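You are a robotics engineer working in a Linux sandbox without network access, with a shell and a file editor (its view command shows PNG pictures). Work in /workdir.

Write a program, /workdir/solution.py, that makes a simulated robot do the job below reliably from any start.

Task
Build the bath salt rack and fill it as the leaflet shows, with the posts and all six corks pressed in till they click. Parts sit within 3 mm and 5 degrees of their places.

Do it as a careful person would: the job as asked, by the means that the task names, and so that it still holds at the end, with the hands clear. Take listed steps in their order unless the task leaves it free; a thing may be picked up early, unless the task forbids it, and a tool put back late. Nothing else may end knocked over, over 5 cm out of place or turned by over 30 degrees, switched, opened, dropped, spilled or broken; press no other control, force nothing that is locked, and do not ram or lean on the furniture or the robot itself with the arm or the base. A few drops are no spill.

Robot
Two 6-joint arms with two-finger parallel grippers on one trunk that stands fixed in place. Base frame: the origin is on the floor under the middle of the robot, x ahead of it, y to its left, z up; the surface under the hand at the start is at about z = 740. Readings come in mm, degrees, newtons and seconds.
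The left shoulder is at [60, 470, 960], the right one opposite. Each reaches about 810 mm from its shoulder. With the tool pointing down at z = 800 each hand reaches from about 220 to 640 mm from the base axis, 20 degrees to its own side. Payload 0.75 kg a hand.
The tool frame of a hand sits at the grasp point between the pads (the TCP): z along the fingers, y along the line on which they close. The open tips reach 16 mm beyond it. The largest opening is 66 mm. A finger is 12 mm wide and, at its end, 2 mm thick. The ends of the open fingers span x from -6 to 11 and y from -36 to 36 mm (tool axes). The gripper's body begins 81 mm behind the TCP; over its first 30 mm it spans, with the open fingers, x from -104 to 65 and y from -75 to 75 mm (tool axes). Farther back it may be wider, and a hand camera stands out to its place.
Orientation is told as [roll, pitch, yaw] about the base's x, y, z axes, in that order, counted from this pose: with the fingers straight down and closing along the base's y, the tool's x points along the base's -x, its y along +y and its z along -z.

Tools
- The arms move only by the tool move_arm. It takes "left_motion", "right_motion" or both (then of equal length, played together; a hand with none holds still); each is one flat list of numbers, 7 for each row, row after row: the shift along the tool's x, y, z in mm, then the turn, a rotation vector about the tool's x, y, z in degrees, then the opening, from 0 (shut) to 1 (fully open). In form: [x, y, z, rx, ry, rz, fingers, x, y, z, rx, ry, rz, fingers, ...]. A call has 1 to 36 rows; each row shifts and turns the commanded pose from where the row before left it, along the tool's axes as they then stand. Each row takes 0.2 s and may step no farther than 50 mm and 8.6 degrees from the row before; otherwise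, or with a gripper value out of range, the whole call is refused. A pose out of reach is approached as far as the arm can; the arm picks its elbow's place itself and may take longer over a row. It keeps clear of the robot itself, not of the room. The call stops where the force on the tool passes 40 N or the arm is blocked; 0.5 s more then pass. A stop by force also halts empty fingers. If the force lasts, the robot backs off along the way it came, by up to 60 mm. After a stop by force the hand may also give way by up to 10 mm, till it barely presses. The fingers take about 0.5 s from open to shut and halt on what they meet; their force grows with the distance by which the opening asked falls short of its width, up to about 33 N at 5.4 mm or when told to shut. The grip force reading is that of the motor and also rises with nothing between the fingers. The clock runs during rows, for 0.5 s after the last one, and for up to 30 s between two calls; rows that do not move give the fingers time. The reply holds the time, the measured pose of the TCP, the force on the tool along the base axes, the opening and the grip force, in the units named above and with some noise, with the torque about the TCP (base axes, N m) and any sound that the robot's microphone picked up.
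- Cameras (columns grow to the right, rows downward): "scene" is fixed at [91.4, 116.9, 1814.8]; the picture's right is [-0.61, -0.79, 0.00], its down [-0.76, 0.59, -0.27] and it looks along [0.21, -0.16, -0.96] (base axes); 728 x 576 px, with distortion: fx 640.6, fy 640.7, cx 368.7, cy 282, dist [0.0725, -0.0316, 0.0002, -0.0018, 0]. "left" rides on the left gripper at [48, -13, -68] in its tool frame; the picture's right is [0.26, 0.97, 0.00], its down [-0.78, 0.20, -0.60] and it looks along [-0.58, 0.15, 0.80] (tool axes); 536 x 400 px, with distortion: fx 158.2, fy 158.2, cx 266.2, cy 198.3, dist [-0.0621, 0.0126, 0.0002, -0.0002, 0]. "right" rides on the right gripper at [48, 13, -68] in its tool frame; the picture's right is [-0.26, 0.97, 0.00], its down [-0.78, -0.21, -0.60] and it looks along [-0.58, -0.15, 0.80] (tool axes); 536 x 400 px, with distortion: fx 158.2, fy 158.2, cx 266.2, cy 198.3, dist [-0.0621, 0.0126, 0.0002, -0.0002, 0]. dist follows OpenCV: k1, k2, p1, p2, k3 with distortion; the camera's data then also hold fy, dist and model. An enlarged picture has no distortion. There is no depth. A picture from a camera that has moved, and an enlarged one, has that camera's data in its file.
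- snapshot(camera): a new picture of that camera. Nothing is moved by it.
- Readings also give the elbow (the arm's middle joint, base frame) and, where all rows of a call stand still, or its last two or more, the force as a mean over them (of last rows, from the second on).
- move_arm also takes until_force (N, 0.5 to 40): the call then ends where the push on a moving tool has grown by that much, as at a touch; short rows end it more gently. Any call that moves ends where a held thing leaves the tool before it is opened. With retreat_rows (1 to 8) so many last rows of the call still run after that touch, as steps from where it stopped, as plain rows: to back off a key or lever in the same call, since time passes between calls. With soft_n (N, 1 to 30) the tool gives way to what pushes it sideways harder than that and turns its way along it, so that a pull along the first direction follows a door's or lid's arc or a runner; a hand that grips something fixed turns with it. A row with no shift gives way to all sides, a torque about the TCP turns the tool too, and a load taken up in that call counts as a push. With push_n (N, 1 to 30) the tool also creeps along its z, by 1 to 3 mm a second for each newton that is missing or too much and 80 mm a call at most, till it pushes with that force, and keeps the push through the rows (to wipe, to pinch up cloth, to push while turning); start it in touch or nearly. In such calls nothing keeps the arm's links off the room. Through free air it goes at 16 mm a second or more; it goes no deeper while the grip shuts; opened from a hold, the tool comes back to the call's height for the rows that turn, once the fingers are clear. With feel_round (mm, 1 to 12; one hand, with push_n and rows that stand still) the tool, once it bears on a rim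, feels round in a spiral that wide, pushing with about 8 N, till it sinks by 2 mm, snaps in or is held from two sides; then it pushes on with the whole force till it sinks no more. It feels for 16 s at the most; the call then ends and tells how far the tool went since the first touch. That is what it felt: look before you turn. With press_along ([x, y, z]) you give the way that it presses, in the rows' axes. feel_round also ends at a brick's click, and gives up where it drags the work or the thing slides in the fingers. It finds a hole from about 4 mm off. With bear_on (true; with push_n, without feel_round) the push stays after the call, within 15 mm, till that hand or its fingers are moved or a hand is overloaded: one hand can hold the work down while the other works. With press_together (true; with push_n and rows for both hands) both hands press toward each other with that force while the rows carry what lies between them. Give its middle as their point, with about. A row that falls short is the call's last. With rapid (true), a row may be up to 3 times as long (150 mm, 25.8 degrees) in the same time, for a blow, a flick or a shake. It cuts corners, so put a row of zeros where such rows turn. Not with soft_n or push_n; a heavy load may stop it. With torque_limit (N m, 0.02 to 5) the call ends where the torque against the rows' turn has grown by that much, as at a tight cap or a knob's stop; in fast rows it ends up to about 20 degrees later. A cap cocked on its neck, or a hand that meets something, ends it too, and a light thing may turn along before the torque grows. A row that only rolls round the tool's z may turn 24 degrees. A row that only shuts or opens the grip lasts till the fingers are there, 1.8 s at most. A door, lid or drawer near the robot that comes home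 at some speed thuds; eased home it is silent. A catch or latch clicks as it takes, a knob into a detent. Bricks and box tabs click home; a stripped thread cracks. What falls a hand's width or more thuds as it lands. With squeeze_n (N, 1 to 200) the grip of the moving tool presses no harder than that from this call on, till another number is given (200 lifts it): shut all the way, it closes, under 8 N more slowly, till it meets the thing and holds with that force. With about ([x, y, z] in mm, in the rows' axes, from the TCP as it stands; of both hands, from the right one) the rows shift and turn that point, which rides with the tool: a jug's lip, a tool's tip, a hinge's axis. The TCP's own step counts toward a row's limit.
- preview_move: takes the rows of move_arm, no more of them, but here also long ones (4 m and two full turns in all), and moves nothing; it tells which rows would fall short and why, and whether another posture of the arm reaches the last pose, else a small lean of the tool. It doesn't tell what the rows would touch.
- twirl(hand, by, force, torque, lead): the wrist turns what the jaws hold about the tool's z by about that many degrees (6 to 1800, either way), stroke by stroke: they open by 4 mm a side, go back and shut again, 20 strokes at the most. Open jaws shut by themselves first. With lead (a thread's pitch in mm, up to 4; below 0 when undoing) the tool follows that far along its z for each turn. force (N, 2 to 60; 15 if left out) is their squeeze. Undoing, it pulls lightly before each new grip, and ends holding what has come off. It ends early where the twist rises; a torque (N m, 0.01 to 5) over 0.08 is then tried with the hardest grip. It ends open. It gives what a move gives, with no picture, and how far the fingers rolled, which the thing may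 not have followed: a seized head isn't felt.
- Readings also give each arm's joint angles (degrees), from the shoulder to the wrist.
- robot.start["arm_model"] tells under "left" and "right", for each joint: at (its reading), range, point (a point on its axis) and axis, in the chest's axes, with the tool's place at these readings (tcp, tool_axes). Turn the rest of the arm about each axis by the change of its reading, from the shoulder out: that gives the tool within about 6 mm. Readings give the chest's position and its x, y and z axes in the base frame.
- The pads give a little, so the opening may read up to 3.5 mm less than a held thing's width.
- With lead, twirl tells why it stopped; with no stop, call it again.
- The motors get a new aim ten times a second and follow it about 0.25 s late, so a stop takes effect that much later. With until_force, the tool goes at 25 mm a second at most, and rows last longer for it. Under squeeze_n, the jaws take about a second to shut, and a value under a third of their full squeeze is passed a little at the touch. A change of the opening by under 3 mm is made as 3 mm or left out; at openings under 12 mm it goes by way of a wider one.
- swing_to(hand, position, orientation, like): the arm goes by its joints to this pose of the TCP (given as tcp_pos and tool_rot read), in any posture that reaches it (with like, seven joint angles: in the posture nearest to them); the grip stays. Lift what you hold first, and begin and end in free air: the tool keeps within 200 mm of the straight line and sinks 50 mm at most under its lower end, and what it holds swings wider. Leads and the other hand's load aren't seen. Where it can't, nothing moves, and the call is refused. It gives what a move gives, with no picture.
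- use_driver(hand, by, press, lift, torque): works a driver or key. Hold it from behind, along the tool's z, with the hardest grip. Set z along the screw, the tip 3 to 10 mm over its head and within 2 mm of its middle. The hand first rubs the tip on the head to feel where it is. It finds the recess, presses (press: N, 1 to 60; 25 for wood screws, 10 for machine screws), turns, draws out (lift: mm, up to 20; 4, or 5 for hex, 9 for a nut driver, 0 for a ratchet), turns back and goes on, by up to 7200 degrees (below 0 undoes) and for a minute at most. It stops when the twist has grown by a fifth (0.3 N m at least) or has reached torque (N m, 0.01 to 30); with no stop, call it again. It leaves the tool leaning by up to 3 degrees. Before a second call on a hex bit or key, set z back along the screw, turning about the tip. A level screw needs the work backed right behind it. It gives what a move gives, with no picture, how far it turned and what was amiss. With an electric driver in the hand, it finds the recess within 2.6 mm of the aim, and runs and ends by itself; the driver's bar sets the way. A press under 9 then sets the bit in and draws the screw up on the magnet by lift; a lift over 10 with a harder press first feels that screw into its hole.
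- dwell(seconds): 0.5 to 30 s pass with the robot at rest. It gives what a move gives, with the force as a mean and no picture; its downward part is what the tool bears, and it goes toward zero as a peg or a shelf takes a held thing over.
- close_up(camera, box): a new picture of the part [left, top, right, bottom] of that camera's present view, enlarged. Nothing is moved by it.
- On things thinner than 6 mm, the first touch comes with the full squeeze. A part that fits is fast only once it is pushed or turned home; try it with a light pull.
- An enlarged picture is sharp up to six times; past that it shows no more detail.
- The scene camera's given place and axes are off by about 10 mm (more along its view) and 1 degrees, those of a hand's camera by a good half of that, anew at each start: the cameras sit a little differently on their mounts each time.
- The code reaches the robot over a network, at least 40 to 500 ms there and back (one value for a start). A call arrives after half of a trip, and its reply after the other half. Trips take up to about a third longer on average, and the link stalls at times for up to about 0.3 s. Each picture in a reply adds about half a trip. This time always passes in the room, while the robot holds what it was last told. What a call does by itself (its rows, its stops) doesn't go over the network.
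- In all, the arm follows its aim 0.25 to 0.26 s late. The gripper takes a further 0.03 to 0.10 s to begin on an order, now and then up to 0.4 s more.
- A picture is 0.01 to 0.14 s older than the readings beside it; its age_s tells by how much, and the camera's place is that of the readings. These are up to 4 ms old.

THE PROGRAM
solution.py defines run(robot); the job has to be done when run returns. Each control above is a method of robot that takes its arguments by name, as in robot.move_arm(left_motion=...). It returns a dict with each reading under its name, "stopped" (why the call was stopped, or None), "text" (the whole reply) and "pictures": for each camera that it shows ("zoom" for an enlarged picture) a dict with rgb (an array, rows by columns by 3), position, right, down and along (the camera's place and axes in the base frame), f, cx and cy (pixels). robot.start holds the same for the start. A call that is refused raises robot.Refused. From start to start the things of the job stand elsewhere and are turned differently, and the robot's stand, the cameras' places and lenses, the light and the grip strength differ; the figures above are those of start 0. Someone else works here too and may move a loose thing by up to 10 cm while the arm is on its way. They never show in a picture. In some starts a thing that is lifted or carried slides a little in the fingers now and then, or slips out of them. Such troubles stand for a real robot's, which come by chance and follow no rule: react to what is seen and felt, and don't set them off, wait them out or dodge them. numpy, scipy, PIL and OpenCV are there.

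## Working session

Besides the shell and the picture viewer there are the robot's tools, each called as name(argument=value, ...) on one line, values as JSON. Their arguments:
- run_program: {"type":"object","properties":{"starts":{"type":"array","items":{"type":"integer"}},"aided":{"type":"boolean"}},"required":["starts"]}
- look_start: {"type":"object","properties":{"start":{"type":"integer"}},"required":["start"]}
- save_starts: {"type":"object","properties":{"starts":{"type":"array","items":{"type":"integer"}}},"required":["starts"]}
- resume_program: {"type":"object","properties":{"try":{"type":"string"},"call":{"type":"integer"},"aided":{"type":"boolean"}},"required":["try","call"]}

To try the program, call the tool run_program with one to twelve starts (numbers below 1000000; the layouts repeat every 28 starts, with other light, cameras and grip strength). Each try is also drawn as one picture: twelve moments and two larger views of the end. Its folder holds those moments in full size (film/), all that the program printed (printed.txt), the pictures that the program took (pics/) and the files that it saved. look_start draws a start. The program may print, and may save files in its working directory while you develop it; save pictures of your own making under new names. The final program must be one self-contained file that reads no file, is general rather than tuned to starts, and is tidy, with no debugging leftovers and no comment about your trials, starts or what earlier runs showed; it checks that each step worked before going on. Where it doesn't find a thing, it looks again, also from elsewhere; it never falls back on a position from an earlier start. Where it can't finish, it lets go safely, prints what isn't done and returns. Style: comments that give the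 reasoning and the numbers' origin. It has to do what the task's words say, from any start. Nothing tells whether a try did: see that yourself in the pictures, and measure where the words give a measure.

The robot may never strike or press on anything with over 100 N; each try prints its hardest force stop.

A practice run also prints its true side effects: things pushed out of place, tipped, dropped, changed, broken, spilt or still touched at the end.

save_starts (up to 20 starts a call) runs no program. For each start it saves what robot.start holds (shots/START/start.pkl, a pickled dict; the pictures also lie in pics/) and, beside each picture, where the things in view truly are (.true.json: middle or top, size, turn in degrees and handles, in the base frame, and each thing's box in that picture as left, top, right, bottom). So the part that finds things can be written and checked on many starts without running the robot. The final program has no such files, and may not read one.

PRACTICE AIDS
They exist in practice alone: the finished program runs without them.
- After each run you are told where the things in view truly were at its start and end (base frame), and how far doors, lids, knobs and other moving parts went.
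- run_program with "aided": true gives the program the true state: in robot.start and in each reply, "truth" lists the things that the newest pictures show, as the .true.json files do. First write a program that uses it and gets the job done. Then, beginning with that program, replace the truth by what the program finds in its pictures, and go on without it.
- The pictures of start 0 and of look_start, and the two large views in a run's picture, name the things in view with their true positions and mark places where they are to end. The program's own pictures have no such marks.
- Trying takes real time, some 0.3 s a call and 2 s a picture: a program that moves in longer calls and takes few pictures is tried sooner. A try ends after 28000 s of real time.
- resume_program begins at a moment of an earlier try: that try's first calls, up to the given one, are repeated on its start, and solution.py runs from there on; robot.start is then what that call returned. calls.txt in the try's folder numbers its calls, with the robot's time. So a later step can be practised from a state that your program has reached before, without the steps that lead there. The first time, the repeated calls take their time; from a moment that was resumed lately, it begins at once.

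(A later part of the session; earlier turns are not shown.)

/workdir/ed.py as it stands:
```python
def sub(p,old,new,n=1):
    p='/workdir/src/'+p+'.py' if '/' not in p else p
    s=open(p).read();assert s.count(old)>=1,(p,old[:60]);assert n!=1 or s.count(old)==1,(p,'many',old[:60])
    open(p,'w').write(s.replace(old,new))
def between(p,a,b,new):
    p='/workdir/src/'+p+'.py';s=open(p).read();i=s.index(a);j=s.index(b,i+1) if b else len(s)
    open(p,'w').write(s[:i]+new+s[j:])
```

```bash
cd /workdir && ls && wc -l src/* && cat mk.sh && cat /tmp/e1.py 2>/dev/null | head -50
```

```text
L
__pycache__
dev
ed.py
exp
log.txt
mk.sh
pics
runs
shots
solution.py
src
start0
    95 src/10_geom.py
   202 src/20_shapes.py
   207 src/30_vision.py
   209 src/35_search.py
    48 src/40_kin.py
    61 src/45_gripper.py
   253 src/50_hand.py
   236 src/60_world.py
   229 src/65_survey.py
   361 src/70_handling.py
   262 src/80_job.py
  2163 total
#!/bin/bash
# mk.sh EXPERIMENT : library + debugging + experiment -> solution.py
cat src/[1-8]*.py dev/debug.py dev/aid.py dev/pre.py exp/$1.py > solution.py; python3 -m py_compile solution.py
from ed import *
H='src/50_hand.py'
between(H,'    def calibrate_camera(self):','        return fit.match > 0.65\n','''    def calibrate_camera(self):
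        """The camera sits up to 22 mm off its given place, most along its view.  The open fingers tell where."""
        tips = np.concatenate([finger_points([(0, 0, 24), (16, 14, -20), (-18, 0, -25)], self.width, s) for s in (1, -1)])
        pictures = [self.picture(), self.picture(apply(self.T, tips))]
        for picture in pictures:
            picture.T, picture.blind = self.given_mount, 0 * picture.blind
        spread = np.kron(np.eye(2), self.given_mount[:3, :3]) * [5, 5, 10, 0.35, 0.35, 0.35]
        # The fingers' inner edges make a false fit nearly as good, so the search is run many times.
        fit = max((Fit(pictures, [finger_outline(self.width)], [], self.given_mount[:3, 3], spread) for _ in range(16)),
                  key=lambda fit: fit.match)
        trace('mount', self.side, fit.match, fit.spread @ fit.state)
        if fit.match > self.mount_match:
            self.mount, self.mount_match = inverse(fit.move) @ self.given_mount, fit.match
        return self.mount_match > 0.83
''')
```

```bash
cd /workdir && cat src/50_hand.py src/60_world.py
```

```text
class Trouble(Exception):
    """A step did not work out; whoever catches this looks again and tries anew."""


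class Lost(Trouble):
    def __init__(self, thing):
        super().__init__(f'the {thing.name} is not where it was')
        self.thing = thing


class Stuck(Trouble):
    """The load has to be put down and taken anew."""


class Hand:
    """One arm with its gripper and camera.  Poses are true ones: the readings, put right by the errors."""
    STIFFNESS = np.radians([43, 265, 227, 10.4, 37, 10.4]) * 1000   # N mm a degree: this arm type's servo gains
    PACE = np.array([6, 6, 7, 14, 10, 14])                          # most degrees a row, in free air
    MOST_STRETCH = 597.0                                            # shoulder to wrist; straight at 606

    def __init__(self, robot, side):
        self.robot, self.side = robot, side
        self.sign = 1 if side == 'left' else -1
        self.link = Linkage(robot.start['arm_model'][side], np.array(robot.start['chest position']))
        self.errors = np.zeros(18)              # of the joints' zeros, of the shoulder's pose, and what is left
        self.trim = np.zeros(6)                 # how far each joint has lately had to be aimed off
        self.held, self.grip = None, None       # a thing, and its pose in the tool frame
        self.span, self.origin = 0.0, None      # its width there, and the seat that it came from
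        self.heard = ''
        self._read(robot.start)
        self.command, self.opening = self.reading.copy(), FULL_OPENING
        self.lens = Picture(robot.start['pictures'][side])
        self.mount = self.given_mount = inverse(self.reading) @ self.lens.T
        self.body = np.concatenate([lattice(part, 16) for part in BODY_PARTS]
                                   + [lattice(CAMERA_BOX, 13) + self.mount[1, 3] * Y])

    # ---- where the hand is

    def _read(self, reply):
        roll, pitch, yaw = reply[self.side + '_tool_rot']
        self.width = reply[self.side + '_gripper_width']
        self.force = np.array(reply[self.side + '_ft_force'])
        self.update(pose(reply[self.side + '_tcp_pos'], turn(yaw * Z) @ turn(pitch * Y) @ turn(roll * X) @ FINGERS_DOWN))

    def update(self, reading=None):
        self.reading = self.reading if reading is None else reading
        self.base = nudged(pose(self.link.shoulder), self.errors[6:12]) @ pose(-self.link.shoulder)
        self.q = self.link.angles(self.reading)
        self.T = self.pose_at(self.q)
        if self.held:
            self.held.T = self.T @ self.grip

    def pose_at(self, q):
        return nudged(self.base @ self.link.forward(q + self.errors[:6]), self.errors[12:])

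    def _as_built(self, T):
        return inverse(self.base) @ nudged(T, -self.errors[12:])

    def angles(self, T):
        return self.link.angles(self._as_built(T)) - self.errors[:6]

    def sensitivity(self):
        """How the tool shifts and turns with each of the errors."""
        J, base = self.link.jacobian(self.q), np.eye(6)
        base[:3, 3:] = np.radians(np.cross(np.eye(3), self.T[:3, 3] - self.link.shoulder)).T
        return np.c_[np.r_[np.radians(J[:3]), J[3:]], base, np.eye(6)]

    def spare_reach(self, T):
        return self.MOST_STRETCH - self.link.stretch(self._as_built(T))

    def drawn_in(self, T):
        """T, moved toward the shoulder if it is out of reach."""
        wrist = apply(T, -self.link.hand * Z)
        return shifted(T, unit(wrist - self.link.shoulder) * min(0, self.spare_reach(T) - 4))

    def awkwardness(self, T):
        """0 for an easy posture; infinite out of reach, near a joint's end, or with the wrist straight."""
        spare = self.spare_reach(T)
        if not 0 < spare < 370:
            return np.inf
        q = self.angles(T)
        if np.any(q < self.link.limits[:, 0] + 10) or np.any(q > self.link.limits[:, 1] - 10) or q[4] < 16:
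            return np.inf
        return (max(0, 12 - spare) / 8 + max(0, 35 - q[4]) / 10 + max(0, abs(q[3]) - 45) / 60
                + max(0, abs(q[5]) - 100) / 100)

    # ---- moving

    def _play(self, commands):
        """Sends commanded poses, one a row, and raises Trouble if the arm stops early."""
        rows, last = [], self.command
        for T in commands:
            step = inverse(last) @ T
            shift, spin = step[:3, 3], turn_of(step)
            n = int(max(norm(shift) / 48, norm(spin) / 8.3)) + 1
            rows += [[*(turn(-spin * i / n) @ shift / n), *(spin / n), self.opening / FULL_OPENING] for i in range(n)]
            last = T
        self.command, sent = last, self.command
        for first in range(0, len(rows), 36):
            flat = [float(v) for row in rows[first:first + 36] for v in row]
            try:
                reply = self.robot.move_arm(**{self.side + '_motion': flat})
            except self.robot.Refused as refusal:
                self.command = sent
                raise Trouble(f'the {self.side} arm refused: {refusal}')
            for row in rows[first:first + 36]:
                sent = sent @ pose(row[:3], turn(row[3:6]))
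            self._read(reply)
            self.heard += ' '.join(line for line in reply['text'].splitlines() if line.startswith('heard'))
            if reply['stopped'] or 'commanded pose is now' in reply['text']:
                self.command = self.reading.copy()
                raise Trouble(f"the {self.side} arm stopped: {reply['stopped'] or 'a row fell short'}")

    # The next two were measured by coming to a dozen postures from both sides.  Only the shoulder's
    # figures change much: they grow with the lever of the gripper's weight.

    def _lever(self, q):
        return norm((apply(self.link.forward(q), -110 * Z) - self.link.shoulder)[:2])

    def friction(self, q):
        """The degrees by which each joint trails its aim."""
        return np.array([0.12, 0.05 + 0.0015 * self._lever(q), 0.35, 0.2, 0.2, 0.15])

    def sag(self, q):
        """The degrees by which each joint must be aimed off to come to rest at q."""
        return np.array([0, 0.95 - 0.0029 * self._lever(q), -0.15, 0.4, -0.15, -0.2]) + self.trim

    def give(self, q, point, force):
        """The degrees by which each joint must be aimed off to bear with a force (N) at a point of the tool.

        Aiming the tool straight on instead would push sideways too, since the arm is softer some ways.
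        """
        return self.link.jacobian(q, apply(self.link.forward(q), point))[:3].T @ force / self.STIFFNESS

    def aim(self, aims):
        """Plays joint aims, one set a row, with the sag on top."""
        self._play([self.link.forward(q + self.sag(q)) for q in aims])

    def _leads(self, path):
        """For each row, what friction takes from each joint, going by the way that it last moved."""
        last, way, leads = self.q, np.zeros(6), []
        for q in path:
            moves = np.abs(q - last) > 0.08
            way, last = np.where(moves, np.sign(q - last), way), np.where(moves, q, last)
            leads.append(way * self.friction(q))
        return np.array(leads)

    def run(self, path, free=True):
        """Follows joint angles, one set a row.  In free air the miss at the end goes into the trim."""
        aims = list(path + self._leads(path))
        # At the end the lead is taken back, so that nothing creeps while a picture is taken.
        self.aim(aims + [aims[-1]] * 2 + [path[-1]])
        if free:
            self.trim += 0.4 * np.clip(path[-1] - self.q, -1, 1)

    def line(self, start, end, speed):
        """The joint angles of a straight way, at that many mm a second."""
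        step = difference(end, start)
        n = int(max(norm(step[:3]), 3 * norm(step[3:])) / (0.2 * speed)) + 1
        return [self.angles(nudged(start, step * (i + 1) / n)) for i in range(n)]

    def swing(self, start, end):
        """The joint angles of a way that is straight for the joints, and eased at both ends."""
        a, b = self.angles(start), self.angles(end)
        n = int(np.max(np.abs(b - a) / self.PACE) * np.pi / 2) + 2
        return [a + (b - a) * (1 - np.cos(np.pi * (i + 1) / n)) / 2 for i in range(n)]

    def glide(self, T, speed=50.0, free=True):
        self.run(self.line(self.T, T, speed), free)

    def tremble(self, q):
        """Stays at q with a dying tremor that breaks the joints' friction, so that none sticks short."""
        self.aim([q + size * self.friction(q) for size in np.linspace(2.0, 0.8, 8) * (-1) ** np.arange(8)] + [q])

    def settle(self, T, points, within=1.5):
        """Goes to T and corrects until the points (tool frame) are that near their aims."""
        trim = self.trim.copy()
        if norm(difference(T, self.T)[:3]) > 4:
            self.glide(T)
        q = self.angles(T)
        for i in range(5):
            miss = apply(T, points) - apply(self.T, points)
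            trace('    settle', miss.ravel(), difference(T, self.T)[3:], self.trim)
            if np.linalg.norm(miss * (1, 1, 0.7), axis=-1).max() < within:
                return
            if i and np.min(miss[..., 2]) < -4.5:       # in free air one tremor leaves 3 mm at the most
                self.trim = trim
                self.relax()
                raise Trouble(f'the {self.side} hand rests on something')
            self.tremble(q)
            self.trim += 0.5 * np.clip(q - self.q, -1, 1)
        trace('    settle', (apply(T, points) - apply(self.T, points)).ravel(), 'gave up')

    def peck(self, poses, point):
        """Goes through five poses, and at the last three a point of the tool bears down with 3 N."""
        path = [self.angles(T) for T in poses]
        self.aim([q + lead + self.give(q, point, -force * Z)
                  for q, lead, force in zip(path, self._leads(path), (0, 0, 2, 3, 3))])

    def bear(self, T, point, force):
        """Stays at T and lets the push of a point of the tool grow to that force (N), straight down."""
        q = self.angles(T)
        give = self.give(q, point, -force * Z)
        now = self.link.angles(self.command) - self.sag(q)
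        goal = q + give + np.clip(give, -self.friction(q), self.friction(q))
        self.aim([now + (goal - now) * share for share in (0.35, 0.7, 1, 1)])

    def relax(self):
        """Takes the load off the joints where they stand."""
        self.aim([self.q] * 2)

    def rise(self, by, speed=50.0):
        self.glide(self.drawn_in(shifted(self.T, by * Z)), speed, free=False)

    def open_to(self, opening):
        self.opening = float(np.clip(opening, 0, FULL_OPENING))
        self._play([self.command] * 3)

    # ---- looking

    def picture(self, around=None):
        """A new picture; enlarged, if points are given, so that it just holds them."""
        if around is None:
            data = self.robot.snapshot(camera=self.side)['pictures'][self.side]
        else:
            self.lens.T, size = self.T @ self.mount, self.lens.size
            pixels = np.clip(self.lens.project(around), 0, size)
            low, high = pixels.min(axis=0), pixels.max(axis=0)
            half = size / 2 * np.clip(np.max((high - low + 12) / size), 1 / 5, 0.6)
            middle = np.clip((low + high) / 2, half, size - half)
            box = [int(v) for v in np.r_[middle - half, middle + half]]
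            data = self.robot.close_up(camera=self.side, box=box)['pictures']['zoom']
        picture = Picture(data)
        self.update(picture.T @ inverse(self.given_mount))
        picture.T = self.T @ self.mount
        picture.blind = finger_mask(picture, self.T, self.width, 1.5)
        return picture

    def calibrate_camera(self):
        """The camera sits up to 12 mm off its given place.  Its view of the open fingers tells where."""
        tips = np.concatenate([finger_points([(0, 0, 24), (16, 14, -20), (-18, 0, -25)], self.width, s) for s in (1, -1)])
        pictures = [self.picture(), self.picture(apply(self.T, tips))]
        for picture in pictures:
            picture.T, picture.blind = self.given_mount, 0 * picture.blind
        spread = np.diag([4.5, 4.5, 4.5, 0.35, 0.35, 0.35])
        fit = max((Fit(pictures, [finger_outline(self.width)], [], self.given_mount[:3, 3], spread) for _ in range(5)),
                  key=lambda fit: fit.match)
        trace('mount', self.side, fit.match, fit.spread @ fit.state)
        if fit.match > 0.65:
            self.mount = inverse(fit.move) @ self.given_mount
        return fit.match > 0.65


# ----------------------------------------------------------------------------------------------
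# What is known of the table.
# ----------------------------------------------------------------------------------------------
class World:
    """The things, and one Kalman filter for the arms' errors and the places of the three big things.

    The big things lie flat on the table, so every sight of one also tells the camera's tilt and height.
    """
    # The task gives a hand's error as some millimetres and 2 to 6 degrees.  Fits from many postures put
    # the degrees in the wrist's zeros and the millimetres in the shoulder's place, and leave about 1 mm.
    ARM_DOUBT = np.array([0.5, 0.4, 0.4, 2.2, 2.2, 2.2] + [7, 7, 3, 0.2, 0.2, 0] + [1.0, 1.0, 1.0, 0.25, 0.25, 0.2])

    def __init__(self, robot):
        self.hands = [Hand(robot, 'left'), Hand(robot, 'right')]
        self.left, self.right = self.hands
        self.things = []
        self.edge = None                        # the table's front edge, as a pose on the cork board
        self.covariance = np.diag(np.r_[self.ARM_DOUBT, self.ARM_DOUBT, np.zeros(9)] ** 2)
        self.last_look = {hand: hand.reading for hand in self.hands}

    def all(self, kind):
        return [thing for thing in self.things if thing.kind == kind]

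    def the(self, kind):
        return next(iter(self.all(kind)), None)

    def family(self, base):
        return [thing for thing in self.things if thing is base or thing.on is base]

    def besides(self, things):
        return [thing for thing in self.things if thing not in things]

    def _slots(self, owner):
        if owner in self.hands:
            return 18 * self.hands.index(owner) + np.arange(18)
        return 36 + 3 * ON_TABLE.index(owner.kind) + np.arange(3)

    def put(self, base, T):
        move = T @ inverse(base.T)
        for thing in self.family(base):
            thing.T = move @ thing.T

    def unsettle(self, base, mm, degrees):
        """Notes that a big thing may have been shifted and turned by about so much."""
        slots = self._slots(base)
        self.covariance[slots, slots] += np.array([mm, mm, degrees]) ** 2

    def _forget_posture(self, hand):
        """The last six errors hold only near the posture in which they were seen."""
        travel = difference(hand.reading, self.last_look[hand])
        self.last_look[hand] = hand.reading
        keep, slots = np.exp(-0.02 - norm(travel[:3]) / 300 - norm(travel[3:]) / 60), self._slots(hand)[12:]
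        self.covariance[slots] *= keep
        self.covariance[:, slots] *= keep
        self.covariance[slots, slots] += (1 - keep ** 2) * self.ARM_DOUBT[12:] ** 2
        return (keep - 1) * hand.errors[12:]

    def _sight(self, hand, base):
        """How a big thing shifts and turns in the hand's view, about the tool, with each of the errors."""
        A = np.zeros((6, len(self.covariance)))
        A[:, self._slots(hand)] = -hand.sensitivity()
        A[:, self._slots(base)] = np.c_[np.eye(6)[:, :2], np.r_[np.radians(np.cross(Z, (hand.T - base.T)[:3, 3])), Z]]
        return A

    def spotted(self, hand, base, T):
        """Puts a big thing where a search by colour saw it, which is good to 7 mm and 3 degrees in the hand's view."""
        self.put(base, T)
        slots = self._slots(base)
        self.covariance[slots], self.covariance[:, slots] = 0, 0
        self.unsettle(base, 60, 12)
        ray = base.T[:3, 3] - hand.T[:3, 3]
        across = np.cross(unit(ray), [X, Y])
        H = np.r_[np.c_[across, np.radians(np.cross(ray, across))], [np.r_[0 * Z, Z]]] @ self._sight(hand, base)
        HP = H @ self.covariance
        self.covariance -= HP.T @ np.linalg.solve(HP @ H.T + np.diag([7.0, 7.0, 3.0]) ** 2, HP)

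    def locate(self, hand, pictures, base, least=0.5):
        """Fits a big thing, with all that sits on it, and shares the surprise between it and the arm."""
        self._correct(hand, pictures, np.r_[np.zeros(12), self._forget_posture(hand)])
        seen_from, pivot, A = hand.T, hand.T[:3, 3], self._sight(hand, base)
        family, before, best, covariance = self.family(base), base.T, None, self.covariance
        # If it isn't where it was left, it was pushed: the arm's errors don't jump.
        for mm, degrees in ((0, 0), (2.5, 1), (7, 3)):
            wider = covariance.copy()
            wider[self._slots(base), self._slots(base)] += np.array([mm, mm, degrees]) ** 2
            fit = Fit(pictures, family, self.besides(family), pivot, np.linalg.cholesky(A @ wider @ A.T))
            self.put(base, before)
            if fit.count > 30 and fit.match > (best.match + 0.04 if best else least):
                best, self.covariance = fit, wider
            if best and best.match > 0.72:
                break
        if best and base.kind == 'foot' and (pictures[0].whole or norm(best.spread[:2]) > 5):
            best = self._against_neighbours(best, base)
        trace('  locate', hand.side, base.name, round((best or fit).match, 2), int(fit.count), best and best.spread @ best.state, best and np.linalg.norm(best.spread, axis=1))
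        if best is None:
            show(pictures[-1], family, self.besides(family), 'lost')
            return False
        S = A @ self.covariance @ A.T
        gain = self.covariance @ A.T @ np.linalg.inv(S)
        change = gain @ best.spread @ best.state
        self.covariance += gain @ (best.doubt - S) @ gain.T
        for big in self.things:
            if big.kind in ON_TABLE:
                dx, dy, dyaw = change[self._slots(big)]
                self.put(big, flat_pose(big.T[0, 3] + dx, big.T[1, 3] + dy, heading(big.T[:, 0]) + dyaw))
        for each in self.hands:
            self._correct(each, pictures if each is hand else [], change[self._slots(each)])
        # The filter is linear; what it leaves over is taken up here, so that the camera sees the thing as fitted.
        exact = base.T @ inverse(best.move @ before) @ seen_from
        self._correct(hand, pictures, np.r_[np.zeros(12), difference(exact, hand.T)])
        show(pictures[-1], family, self.besides(family), base.kind)
        return True

    def _against_neighbours(self, fit, foot):
        """The rack's holes repeat, so a fit may be one off.  Returns the right one, or None if that is too far."""
        before = foot.T
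        for way in (PITCH, -PITCH):
            start = shifted(fit.move, way * before[:3, 1])
            self.put(foot, start @ before)
            rival = Fit(fit.pictures, fit.things, fit.others, fit.pivot, fit.spread)
            self.put(foot, before)
            trace('    rival', fit.match, rival.match, rival.count)
            if rival.count > 30 and rival.match > fit.match + 0.03:
                rival.move = rival.move @ start
                rival.state = np.linalg.solve(fit.spread, difference(rival.move @ pose(fit.pivot), pose(fit.pivot)))
                return rival if norm(rival.state) < 5 else None
        return fit

    def look(self, hand, base, points, wide=False):
        """Takes an enlarged picture of some points and measures a big thing by it, or else by a whole one."""
        pictures = [hand.picture(points)]
        if wide or not self.locate(hand, pictures, base):
            pictures.insert(0, hand.picture())
            if not self.locate(hand, pictures, base):
                raise Lost(base)
        return pictures

    def in_view(self, hand, T, base):
        """How many of a big thing's edge points the camera would see past the load, with the tool at T."""
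        lens = hand.lens
        lens.T = T @ hand.mount
        lens.blind = finger_mask(lens, T, hand.width, 1.5)
        return Edges(lens, self.family(base), [Thing(hand.held.kind, T @ hand.grip)]).weight.sum()

    @staticmethod
    def _correct(hand, pictures, change):
        before = hand.T
        hand.errors += change
        hand.update()
        for picture in pictures:
            picture.T = hand.T @ inverse(before) @ picture.T

    def refine(self, pictures, thing, spread, pivot=None, axes=None, starts=(), least=0.45):
        """Fits one small thing; spread is along the axes, by default its own.  A poor fit leaves it where it was.

        starts: steps along those axes from which it is tried as well.  They count only if they fit clearly better.
        """
        before, best = thing.T, (-1.0, None, None)
        axes = np.kron(np.eye(2), thing.T[:3, :3] if axes is None else axes)
        pivot = thing.middle if pivot is None else pivot
        for step in [np.zeros(6)] * 2 + list(starts):
            thing.T = nudged(pose(pivot), axes @ step) @ pose(-pivot) @ before
            fit = Fit(pictures, [thing], self.besides([thing]), pivot, axes * spread)
            best = max(best, (fit.match * (fit.count > 12) - 0.07 * np.any(step), thing.T, fit), key=lambda trial: trial[0])
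            if best[0] > 0.8:
                break
        thing.T = best[1]
        trace('  refine', thing.name, round(best[2].match, 2), int(best[2].count), axes.T @ difference(thing.T @ inverse(before) @ pose(pivot), pose(pivot)), np.sqrt(np.diag(best[2].doubt)))
        show(pictures[-1], [thing], self.besides([thing]), thing.kind)
        thing.T = best[1] if best[0] > least else before
        return best[0] > least

    # ---- room to move

    def on_table(self, points):
        """How far points lie within the table's front edge."""
        return apply(inverse(self.the('cork board').T @ self.edge), points)[..., 0]

    def room_behind(self, points):
        """How far points are from the strangers behind the boards, which are kept clear of as a whole.

        The leaflet starts 2 cm behind the boards and leans back by 30 degrees; beside it, past the
        cork board, stand things up to 16 cm high, a hand's width back.
        """
        board = self.the('cork board')
        if board is None or board.T[2, 3] < 0:
            return points[:, 2] - TABLE_Z - 165
        x = points[:, 0] - board.T[0, 3] - 100
        y, z = points[:, 1] - board.T[1, 3], points[:, 2] - TABLE_Z
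        return np.minimum(np.maximum(0.87 * (15 - x) + 0.5 * z, 75 - y), np.maximum(60 - x, z - 165))

    def clearance(self, hand, T, width, skip=(), load=False):
        """The least gap between the gripper at T (with its load, if asked) and anything else, up to 40 mm."""
        parts = [finger_points(FINGER_CLOUD, width, side) for side in (1, -1)]
        if load and hand.held:
            parts.append(apply(hand.grip, hand.held.shape.fixed[::4, 0]))
        points = apply(T, np.concatenate(parts + [hand.body]))
        gaps = np.minimum(points[:, 2] - TABLE_Z, self.room_behind(points))
        for thing in self.things:
            if thing is not hand.held and thing not in skip:
                near = np.sum((points - thing.middle) ** 2, axis=1) < (thing.shape.radius + 45) ** 2
                if near.any():
                    gaps[near] = np.minimum(gaps[near], thing.shape.distance(apply(inverse(thing.T), points[near])))
        gaps[-len(hand.body):] -= 6                 # the body is known less well than the fingers
        return min(40.0, float(gaps.min()))

    def travel(self, hand, T):
        """Goes to T by the lowest way that keeps 25 mm clear, or as clear as its ends are."""
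        start, width = hand.T, max(hand.width, hand.opening)
        ends = [self.clearance(hand, end, width, load=True) for end in (start, T)]
        best = None
        for up, down in sorted(((a, b) for a in (0, 40, 80, 130, 190) for b in (0, 40, 80, 130, 190)), key=sum):
            high = [hand.drawn_in(shifted(end, rise * Z)) if rise else end for end, rise in ((start, up), (T, down))]
            legs = [hand.line(start, high[0], 120) if up else [], hand.swing(*high),
                    hand.line(high[1], T, 120) if down else []]
            path, short = sum(legs, []), 0.0
            if min(q[4] for q in path) < min(10, hand.q[4] - 2) or np.abs(np.diff([hand.q] + path, axis=0)).max() > 30:
                continue
            for q in path:
                at = hand.pose_at(q)
                # The faster the arm, the more it cuts corners; near the ends it is slow.
                need = min([25.0] + [gap - 1 + 0.25 * norm(at[:2, 3] - end[:2, 3]) for gap, end in zip(ends, (start, T))])
                short = max(short, need - self.clearance(hand, at, width, load=True))
                if best and short >= best[0]:
                    break
            if best is None or short < best[0]:
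                best = short, path, up, down
            if short <= 0:
                break
        if best is None or best[0] > 12:
            raise Trouble(f'the {hand.side} arm has no free way')
        trace(' travel', hand.side, T[:3, 3], best[0], best[2:], len(best[1]), hand.angles(T),
              hand.held and max(angle_between((hand.pose_at(q) @ hand.grip)[:3, 2], Z) for q in best[1]))
        hand.run(best[1])
```

```bash
cd /workdir && cat src/65_survey.py src/35_search.py
```

```text
# ----------------------------------------------------------------------------------------------
# Finding things.
# ----------------------------------------------------------------------------------------------
def around(thing, margin):
    """The corners of a box round a thing, for framing it."""
    points = apply(thing.T, thing.shape.fixed[:, 0])
    return lattice(np.c_[points.min(axis=0) - margin, points.max(axis=0) + margin], 1e3)


def stock_of(board):
    """What a board holds in places of its own.  Each is checked before it is taken."""
    if board.kind == 'tube board':
        return [Thing('tube', board.T @ pose((x, y, PLATE)), board) for x, y in TUBE_HOLES]
    if board.kind == 'cork board':
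        return ([Thing('post', board.T @ pose((x, y, CORK_STRIP_TOP - POST_LOW)), board) for x, y in POST_HOLES]
                + [Thing('rail', board.T @ pose(RAIL_ON_BOARD), board)])
    return []


class Scout:
    # Points to look at, within the arms' reach: for a board (mirrored for the right one) and for the foot.
    LOOKOUTS = {'tube board': [(420, 280), (480, 160), (380, 380), (520, 300)],
                'cork board': [(420, -280), (480, -160), (380, -380), (520, -300)],
                'foot': [(440, -60), (440, 60), (380, -120), (380, 120), (500, -120), (500, 120)]}
    # Views for loose corks: a point on the cork board, and the tool's azimuth and tilt.
    CORK_VIEWS = [((-50, 20), 0, 15), ((-30, 110), 40, 20), ((70, 0), 0, 0), ((-40, -150), -20, 10),
                  ((-40, 260), 40, 15), ((60, 200), 40, 10), ((-60, 380), 50, 25)]

    def __init__(self, world):
        self.world = world
        self.wood = np.array([0.2, 0.35, 5.2])  # the boards' tint and log brightness, till the right camera has seen them

    def park(self, hand):
        """Takes a hand out of the other's way, in front of its own shoulder.  A load stays upright."""
        T = tool_pose((260, hand.sign * 500, 1040), 0, 0)
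        if hand.held:
            R = turn(-heading(hand.T[:, 2] - 0.2 * hand.T[:, 0]) * Z) @ hand.T[:3, :3]
            T = pose(T[:3, 3] + (60 + hand.link.hand * R[0, 2]) * X, R)
        if norm(difference(T, hand.T)[:3]) > 40:
            self.world.travel(hand, T)

    def make_way(self, hand):
        self.park(self.world.hands[hand is self.world.left])

    def face(self, hand, point, distance, azimuth=0, tilt=10):
        """Takes an empty hand's camera to that distance from a point, which it then sees beside the fingers.

        They leave the view free from 16 degrees behind the tool's axis to 28 degrees ahead of it.
        """
        options = []
        for a in azimuth + np.arange(-40, 41, 20):
            for t in range(0, 55, 5):
                eye = point - distance * tool_pose(point, a, t + 6)[:3, 2]
                T = tool_pose(eye, a, t) @ pose(-hand.mount[:3, 3])
                options.append((hand.awkwardness(T) + abs(a - azimuth) / 40 + abs(t - tilt) / 15, T))
        for cost, T in sorted(options, key=lambda option: option[0]):
            if cost < np.inf and not hand.held and self.world.clearance(hand, T, FULL_OPENING) > 25:
                self.make_way(hand)
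                hand.opening = FULL_OPENING
                self.world.travel(hand, T)
                return True
        return False

    # ---- the big things

    def prepare(self):
        """Raises both hands clear of the table, and measures their cameras' places."""
        for hand in self.world.hands:
            hand.run(hand.swing(hand.T, tool_pose((300, hand.sign * 300, 1120), 0, 15)))
        for hand in self.world.hands:
            for tilt in (0, 25, 10):
                if hand.calibrate_camera():
                    break
                hand.run(hand.swing(hand.T, tool_pose((300, hand.sign * (300 + 4 * tilt), 1100), 0, tilt)))

    def find_big(self, kind):
        """Searches for a board or the foot from one lookout after another, and measures it from close by."""
        world, base = self.world, self.world.the(kind)
        if base is None:
            base = Thing(kind, pose(-1000 * Z))
            world.things += [base] + stock_of(base)
        for x, y in self.LOOKOUTS[kind]:
            hand, side = world.left if y > 0 else world.right, np.sign(y) * (kind != 'foot')
            if not self.face(hand, np.array([x, y, TABLE_Z]), 450, 0, 15):
                continue
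            picture = hand.picture()
            others = [thing for thing in world.things if thing.kind in ON_TABLE and thing is not base]
            score, T = spot_slab(picture, kind, range(-40, 41, 4) if side else range(-90, 90, 4), others, side)
            trace('spot', kind, float(score), T[:2, 3], heading(T[:, 0]))
            if score < 0.35:
                continue
            world.spotted(hand, base, T @ pose(R=turn(180 * Z * (T[:3, 0] @ base.T[:3, 0] < 0))))
            if world.locate(hand, [picture], base, 0.45) and self.face(hand, base.middle, 330):
                picture = hand.picture(around(base, 15))
                if world.locate(hand, [picture], base, 0.55) and (side or self._turn_label(picture, base)):
                    return picture
        raise Trouble(f'the {kind} is not to be found')

    def compare_arms(self):
        """Lets both hands see the foot, which ties what the one has measured to the other's."""
        foot = self.world.the('foot')
        for hand in self.world.hands:
            if self.face(hand, foot.middle, 330, -30 * hand.sign):
                if not self.world.locate(hand, [hand.picture(around(foot, 40))], foot):
                    raise Lost(foot)

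    def _turn_label(self, picture, foot):
        """Turns the bare foot's frame round if its white label lies at +x.  Its wood is 0.7 more tinted."""
        if self.world.family(foot) != [foot]:
            return True
        tints = []
        for x in (-26, 26):
            pixels = picture.project(apply(foot.T, [(x, y, FOOT_SIZE[2]) for y in range(-36, 37, 2)]))
            seen = picture.shows(pixels)
            tints.append(np.median(picture.sample(picture.tint, pixels)[seen].sum(axis=1)) if seen.sum() > 12 else np.nan)
        if tints[0] > tints[1]:
            foot.T = foot.T @ pose(R=turn(180 * Z))
        return abs(tints[0] - tints[1]) > 0.3

    def name_tubes(self, picture):
        """Gives each tube its salt's name, looking from right above those that this picture doesn't show."""
        world, tubes = self.world, self.world.all('tube')
        hues = [salt_hue(picture, tube, world.things) for tube in tubes]
        for i, tube in list(enumerate(tubes)) * 2:
            if hues[i] is None and self.face(world.left, tube.at(0, 0, TUBE_LENGTH), 220, -20, 5):
                picture = world.left.picture(around(tube.on, 15))
                if world.locate(world.left, [picture], tube.on):
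                    hues = [salt_hue(picture, t, world.things) if hue is None else hue for t, hue in zip(tubes, hues)]
        if None in hues:
            raise Trouble('the colours of the salts are not seen')
        misses = np.abs(wrap(np.subtract.outer(hues, list(HUES.values()))))
        trace('hues', np.array(hues))
        for i, k in zip(*linear_sum_assignment(misses ** 2)):
            tubes[i].name = list(HUES)[k] + ' tube'

    def find_edge(self):
        world, board = self.world, self.world.the('cork board')
        for x, y in ((-120, 200), (-160, 100), (-200, 0), (-260, 0)):
            if self.face(world.right, board.at(x, y, 0), 330, 0, 5):
                picture = world.right.picture()
                edge = front_edge(picture) if world.locate(world.right, [picture], board) else None
                if edge is not None:
                    world.edge = inverse(board.T) @ edge
                    return
        raise Trouble("the table's edge is not to be found")

    # ---- corks

    def loose_corks(self):
        """Those on the table count as sitting on the cork board too, since they are measured from it."""
        return [cork for cork in self.world.all('cork') if cork.on is self.world.the('cork board')]

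    def _clues(self, point, distance, azimuth, tilt, reach):
        """Goes to look at a point, and returns what a picture of so many mm round it says, if anything."""
        world, hand, board = self.world, self.world.right, self.world.the('cork board')
        if not self.face(hand, point, distance, azimuth, tilt):
            return None
        try:
            picture = world.look(hand, board, point + lattice([(-reach, reach)] * 2 + [(0, 0)], 1e3))[-1]
        except Lost:
            return None
        clues = Clues(picture, world.things, self.wood)
        self.wood = clues.wood
        return clues

    def find_corks(self):
        """Forgets the loose corks and searches for them anew, view by view, until all six are known."""
        world, board, views = self.world, self.world.the('cork board'), []
        world.things = world.besides(self.loose_corks())
        for (x, y), azimuth, tilt in self.CORK_VIEWS:
            before = board.T
            clues = self._clues(board.at(x, y, 10), 330, azimuth, tilt, 170)
            for old in views:
                old.picture.T = board.T @ inverse(before) @ old.picture.T
            views += [clues] if clues else []
            tried = []
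            while len(views) > 1 and len(world.all('cork')) < 6 and len(tried) < 16:
                blobs = [(size, near) for view in views for size, near in view.blobs()
                         if size > 2.5 and all(norm(near - old) > 9 for old in tried) and near[2] < TABLE_Z + 70
                         and world.on_table(near) > -8 and world.room_behind(near[None])[0] > 5]
                if not blobs:
                    break
                tried.append(max(blobs, key=lambda blob: blob[0])[1])
                merit, cork = identify_cork(views, world.things, tried[-1])
                if merit > 1.0:
                    trace('CORK', merit, cork.middle, angle_between(cork.axis, Z), heading(cork.axis))
                    cork.on, cork.sure = board, merit > 1.7 and cork.axis[2] > 0.995
                    world.things.append(cork)
                    for view in views:
                        view.explain([cork])
            if len(world.all('cork')) == 6:
                break
        for view in views: show(view.picture, world.all('cork'), world.besides(world.all('cork')), 'corks')

    def examine(self, cork):
        """Makes sure from close by how a cork lies."""
        world, board = self.world, self.world.the('cork board')
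        near, views = apply(inverse(board.T), cork.middle), []
        world.things.remove(cork)
        for azimuth in (-25, 35):
            before = board.T
            clues = self._clues(board.at(*near), 190, azimuth, 15, 75)
            for old in views:
                old.picture.T = board.T @ inverse(before) @ old.picture.T
            views += [clues] if clues else []
        record('examine', self, views, board.at(*near))
        merit, found = identify_cork(views, world.things, board.at(*near)) if views else (0, None)
        if merit < 1.0:
            raise Lost(cork)
        cork.T, cork.sure = found.T, True
        world.things.append(cork)
        trace('EXAMINED', merit, cork.middle, angle_between(cork.axis, Z), heading(cork.axis))
        show(views[-1].picture, [cork], world.besides([cork]), 'examined')

    def free_spot(self):
        """A point on the cork board's far side from the rack, with nothing but table 5 cm round it."""
        world, hand, board = self.world, self.world.right, self.world.the('cork board')
        for tilt in (5, 20):
            if self.face(hand, board.at(-30, -200, 0), 300, 0, tilt):
                picture = hand.picture()
                if world.locate(hand, [picture], board):
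                    table = from_above(picture, TABLE_Z)[1]
                    for x, y in ((x, y) for y in (-200, -270, -340) for x in (-70, 0, 70)):
                        spot = board.at(x, y, 0)
                        if np.mean(table[np.linalg.norm((GRID - spot)[..., :2], axis=-1) < 50]) > 0.97:
                            return np.array([x, y, 0.0])
        raise Trouble('there is no free spot on the table')


# ----------------------------------------------------------------------------------------------
# Searching by colour, for things whose place isn't known well enough to go by their edges.
# ----------------------------------------------------------------------------------------------
CELL = 4.0
GRID = np.stack(np.meshgrid(np.arange(100, 820, CELL), np.arange(-760, 760, CELL), [0.0], indexing='ij'), -1)[:, :, 0]


def ramp(value, low, high):
    return np.clip((value - low) / (high - low), 0, 1)


def from_above(picture, z):
    """The picture laid flat on the grid at that height: how much each cell looks like wood, and like the table.

    The table's red over green exceeds its green over blue by about 1; wood has 0.3 to 0.7 of both.
    """
    points = GRID + z * Z
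    pixels = picture.project(points)
    seen = picture.shows(pixels) & (unit(picture.eye - points)[..., 2] > 0.5)
    red, yellow = np.moveaxis(picture.sample(picture.tint, pixels), -1, 0)
    table = ramp(red - yellow, 0.25, 0.55)
    return seen * ramp(yellow, -0.1, 0.3) * (1 - table), seen * table


def spot_slab(picture, kind, yaws, taken, side=0):
    """The flat pose at which a wooden slab of that kind fits best: wood within, table around, nothing taken."""
    half = SHAPES[kind].boxes[0][1]
    wood, table = from_above(picture, TABLE_Z + 2 * half[2])
    for thing in taken:
        middle, size = thing.shape.boxes[0]
        wood[np.all(np.abs(apply(inverse(thing.T), GRID) - middle)[..., :2] < size[:2] + 4, axis=-1)] = 0
    steps = np.arange(-46, 47) * CELL
    offsets, best = np.stack(np.meshgrid(steps, steps, [0.0], indexing='ij'), -1)[:, :, 0], (-1.0, None)
    for yaw in yaws:
        outside = np.max(np.abs(offsets @ turn(yaw * Z))[..., :2] - half[:2], axis=-1)
        inner, ring = outside < -2, (outside > 2) & (outside < 20)
        score = cv2.filter2D(wood - table, -1, inner / inner.sum() - ring / ring.sum(), borderType=cv2.BORDER_CONSTANT) / 2
        score[side * GRID[..., 1] < 0] = -1
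        if score.max() > best[0]:
            best = score.max(), flat_pose(*GRID.reshape(-1, 3)[score.argmax(), :2], yaw)
    return best


def front_edge(picture):
    """A pose on the table's front edge, facing inward, from where the red begins; None if little of it is seen."""
    table = from_above(picture, TABLE_Z)[1]
    seen = picture.shows(picture.project(GRID + TABLE_Z * Z))
    red = cv2.erode((table > 0.5).astype(np.uint8), np.ones((2, 3)), anchor=(1, 0)) > 0
    first, columns = red.argmax(axis=0), np.arange(red.shape[1])
    before = np.maximum(first - 3, 0)
    good = red.any(axis=0) & seen[before, columns] & (first > 3)
    x, y = GRID[first, columns][good, :2].T - np.array([[CELL / 2], [0]])
    good = np.abs(y - picture.eye[1]) < 300
    if good.sum() < 40:
        return None
    x, y = x[good], y[good]
    slope = min(np.arange(-0.2, 0.2, 0.005), key=lambda b: np.mean(np.minimum(np.abs(x - b * y - np.median(x - b * y)), 6)))
    start = np.median(x - slope * y)
    return flat_pose(start, 0, -heading((1, slope))) if np.sum(np.abs(x - slope * y - start) < 5) > 35 else None


def floor_map(things, corner, size):
    """The height of whatever is highest, for each square millimetre of a patch of the table."""
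    cells = np.stack(np.meshgrid(np.arange(size), np.arange(size), [0.0], indexing='ij'), -1).reshape(-1, 3)
    eye = np.r_[corner[:2] + size / 2, 1e5]
    depth = first_hit(things, eye, cells + (*corner[:2], TABLE_Z) - eye)
    return (eye[2] + np.minimum(depth, 1) * (TABLE_Z - eye[2])).reshape(size, size)


def strip_points(board):
    """Points on the tops of a board's two strips."""
    return np.concatenate([apply(board.T, middle + half * lattice([(-0.8, 0.8), (-0.9, 0.9), (1, 1)], 0.05))
                           for middle, half in board.shape.boxes[1:3]])


def wood_colour(picture, colour, things):
    """The median colour of the boards' pale wood in a picture, or None if they are out of view."""
    points = np.concatenate([strip_points(thing) for thing in things if thing.kind.endswith('board')])
    pixels = picture.project(points)
    seen = picture.shows(pixels) & (first_hit(things, picture.eye, points - picture.eye) > 0.99)
    return np.median(picture.sample(colour, pixels)[seen], axis=0) if seen.sum() > 60 else None


def salt_hue(picture, tube, things):
    """The hue of a tube's salt, which shows its true colour only through the mouth; None if that is hidden."""
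    points = apply(tube.T, [(x, y, SALT_LEVEL) for x in range(-8, 9) for y in range(-8, 9) if np.hypot(x, y) <= 8])
    mouth = points + (picture.eye - points) * (TUBE_LENGTH - SALT_LEVEL) / (picture.eye - points)[:, 2:]
    pixels, wood = picture.project(points), wood_colour(picture, picture.tint, things)
    seen = picture.shows(pixels) & (np.linalg.norm(mouth - tube.at(0, 0, TUBE_LENGTH), axis=1) < 8.5)
    if seen.sum() < 20 or wood is None:
        return None
    # Under white light the wood's tint is 0.2 and 0.35; what differs from that is the camera's cast.
    red, yellow = np.median(picture.sample(picture.tint, pixels)[seen], axis=0) - wood + (0.2, 0.35)
    return heading((red + yellow / 2, 0.866 * yellow))


class Clues:
    """How much each pixel of a picture looks like a cork's head and like its plug, from -1 to 1.

    All is counted from the boards' pale wood, which takes the camera's colour cast and exposure out.
    A head is 0.1 redder than that wood, 0.1 less yellow and 0.55 darker; a plug is much like the wood.
    """

    def __init__(self, picture, things, wood):
        """wood: its colour in an earlier picture, for one that shows none."""
        self.picture = picture
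        colour = np.dstack([picture.tint, np.log(picture.smooth.mean(axis=2) + 12)])
        seen = wood_colour(picture, colour, things)
        self.wood = wood if seen is None else seen
        red, yellow, light = np.moveaxis(colour - self.wood, -1, 0)
        table, bright = ramp(red - yellow, 0.5, 0.75), ramp(light, -0.32, -0.15)
        head = (ramp(red - yellow, 0.07, 0.15) * ramp(red, -0.02, 0.04) * ramp(yellow, -0.3, -0.22)
                * ramp(light, -1.6, -1.3) * (1 - bright) * (1 - table))
        plug = (1 - ramp(red - yellow, 0.25, 0.45)) * ramp(light, -0.75, -0.3) * (1 - head)
        # Shaded wood, a head's side and a plug in its head's shadow look alike, and count for little.
        self.head = (1.15 * head - 0.15 - 0.85 * np.maximum(table, bright)).astype(np.float32)
        self.plug = (plug - np.maximum(table, 0.4 * head)).astype(np.float32)
        self.depth = None
        self.explain(things)

    def explain(self, things):
        """Notes how far along each pixel's ray the first known thing is, and which pixels show a cork."""
        picture, step = self.picture, 2
        columns, rows = [np.arange(step / 2 - 0.5, n, step) for n in picture.size]
        rays = unit(picture.rays(np.stack(np.meshgrid(columns, rows), axis=-1)))
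        solid, cork = [cv2.resize(np.minimum(hit, 5e3).reshape(len(rows), -1).astype(np.float32), tuple(picture.size),
                                  interpolation=cv2.INTER_NEAREST)
                       for hit in (first_hit(things, picture.eye, rays),
                                   first_hit([t for t in things if t.kind in ('cork', 'post', 'tube')], picture.eye, rays, 1.5))]
        self.depth = solid if self.depth is None else np.minimum(self.depth, solid)
        self.head[cork < 5e3] = np.minimum(self.head[cork < 5e3], 0)
        self.plug[solid < 5e3] = np.minimum(self.plug[solid < 5e3], 0)

    def blobs(self):
        """The places and areas (mm^2) of patches that look like part of a cork's head."""
        picture, found = self.picture, []
        mask = cv2.morphologyEx(((self.head > 0.2) & (picture.blind < 0.1)).astype(np.uint8), cv2.MORPH_OPEN, np.ones((3, 3)))
        thickness = cv2.distanceTransform(mask, cv2.DIST_L2, 3)
        for row, column in np.argwhere((thickness >= cv2.dilate(thickness, np.ones((15, 15)))) & (thickness > 1.9)):
            ray = picture.rays([column, row])[0]
            if unit(ray)[2] < -0.4:
                reach = min(self.depth[row, column] / norm(ray), (TABLE_Z - picture.eye[2]) / ray[2]) + 17 / ray[2]
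                found.append((thickness[row, column] * reach / picture.focal[0], picture.eye + reach * ray))
        return found

    def score(self, shape, R, places):
        """For a cork turned by R at each of the places: the area (mm^2) that speaks for it, less that against."""
        picture, middle = self.picture, places.mean(axis=0) + R[:, 2] * shape.height / 2
        along = unit(middle - picture.eye)
        steps = np.arange(-shape.radius, shape.radius, 2.0)
        sheet = np.stack(np.meshgrid(steps, steps, [0.0]), -1).reshape(-1, 3) @ turn_between(Z, along).T
        eye, rays = (picture.eye - places.mean(axis=0)) @ R, (middle + sheet - picture.eye) @ R
        hit = shape.hit(eye, rays)
        skin = eye + rays[hit < np.inf] * hit[hit < np.inf, None]
        points = places[:, None] + skin @ R.T
        pixels = picture.project(points)
        seen = picture.shows(pixels) & (picture.sample(self.depth, pixels) > np.linalg.norm(points - picture.eye, axis=-1) - 3)
        likeness = np.where(skin[:, 2] > PLUG_LENGTH - 0.01, picture.sample(self.head, pixels), picture.sample(self.plug, pixels))
        return 4 * np.sum(seen * likeness, axis=1), 4 * np.sum(seen, axis=1)


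# A cork rests on its plug, on its head, on its head's side, or on the rims of both, which tips it by 22 degrees.
CORK_RESTS = [np.eye(3), turn(180 * X)] + [turn(a * Z) @ turn(tilt * Y) for tilt in (90, 68) for a in range(0, 360, 20)]


def guess_cork(clues, things, near):
    """The resting poses near a point that best explain the pictures: area for, area seen, pose; best first."""
    shape, reach, guesses = SHAPES['cork'], 36, []
    floor = floor_map(things, near - reach, 2 * reach + 1)
    steps = np.arange(-12, 13, 2.0)
    shifts = np.stack(np.meshgrid(steps, steps, [0.0]), -1).reshape(-1, 3)
    for R in CORK_RESTS:
        rim = (shape.fixed[::2, 0] - 17.5 * Z) @ R.T
        cells = np.clip(np.rint(shifts[:, None, :2] + 0.95 * rim[:, :2] + reach).astype(int), 0, 2 * reach)
        heights = np.max(floor[cells[..., 0], cells[..., 1]] - rim[:, 2], axis=1)
        places = np.c_[near[:2] + shifts[:, :2], heights] - 17.5 * R[:, 2]
        if R[2, 2] > 0.99:
            holes = [board.at(x, y, CORK_STRIP_TOP - PLUG_LENGTH) for board in things if board.kind == 'cork board'
                     for x, y in CORK_HOLES]
            places = np.array([hole for hole in holes if norm((hole - near)[:2]) < 20] + list(places))
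        good, seen = np.sum([clue.score(shape, R, places) for clue in clues], axis=0)
        guesses.append((good.max(), seen[good.argmax()], pose(places[good.argmax()], R)))
    return sorted(guesses, key=lambda guess: -guess[0])


def identify_cork(clues, things, near):
    """The cork near a point and its merit: about 2 for a clear one, under 0.9 for other things.

    The best few guesses are fitted by their edges, which decide.
    """
    best, tested, guesses = (0.0, None), [], guess_cork(clues, things, near)
    if guesses[0][0] < max(100, 0.15 * guesses[0][1]):
        return best
    for good, _, T in guesses:
        # Lying guesses come in dozens; only the few best and unlike ones are worth a fit.
        if abs(T[2, 2]) < 0.9 and (len(tested) > 3 or good < 100 or any(angle_between(T[:3, 2], axis) < 50 for axis in tested)):
            continue
        tested.append(T[:3, 2])
        cork, lying = Thing('cork', T), abs(T[2, 2]) < 0.9
        fit = Fit([clue.picture for clue in clues], [cork], things, cork.middle,
                  np.diag([1.5, 1.5, 1.0, 6, 6, 10] if lying else [2.5, 2.5, 1.0, 4, 4, 0.1]))
        good, seen = np.sum([clue.score(cork.shape, cork.T[:3, :3], cork.T[None, :3, 3]) for clue in clues], axis=0)[:, 0]
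        merit = good / max(seen, 300) + 1.5 * fit.match * min(1, fit.count / 30)
        trace('    guess', angle_between(cork.axis, Z), heading(cork.axis), good, seen, fit.match, fit.count, merit)
        if merit > best[0]:
            best = merit, cork
    return best
```

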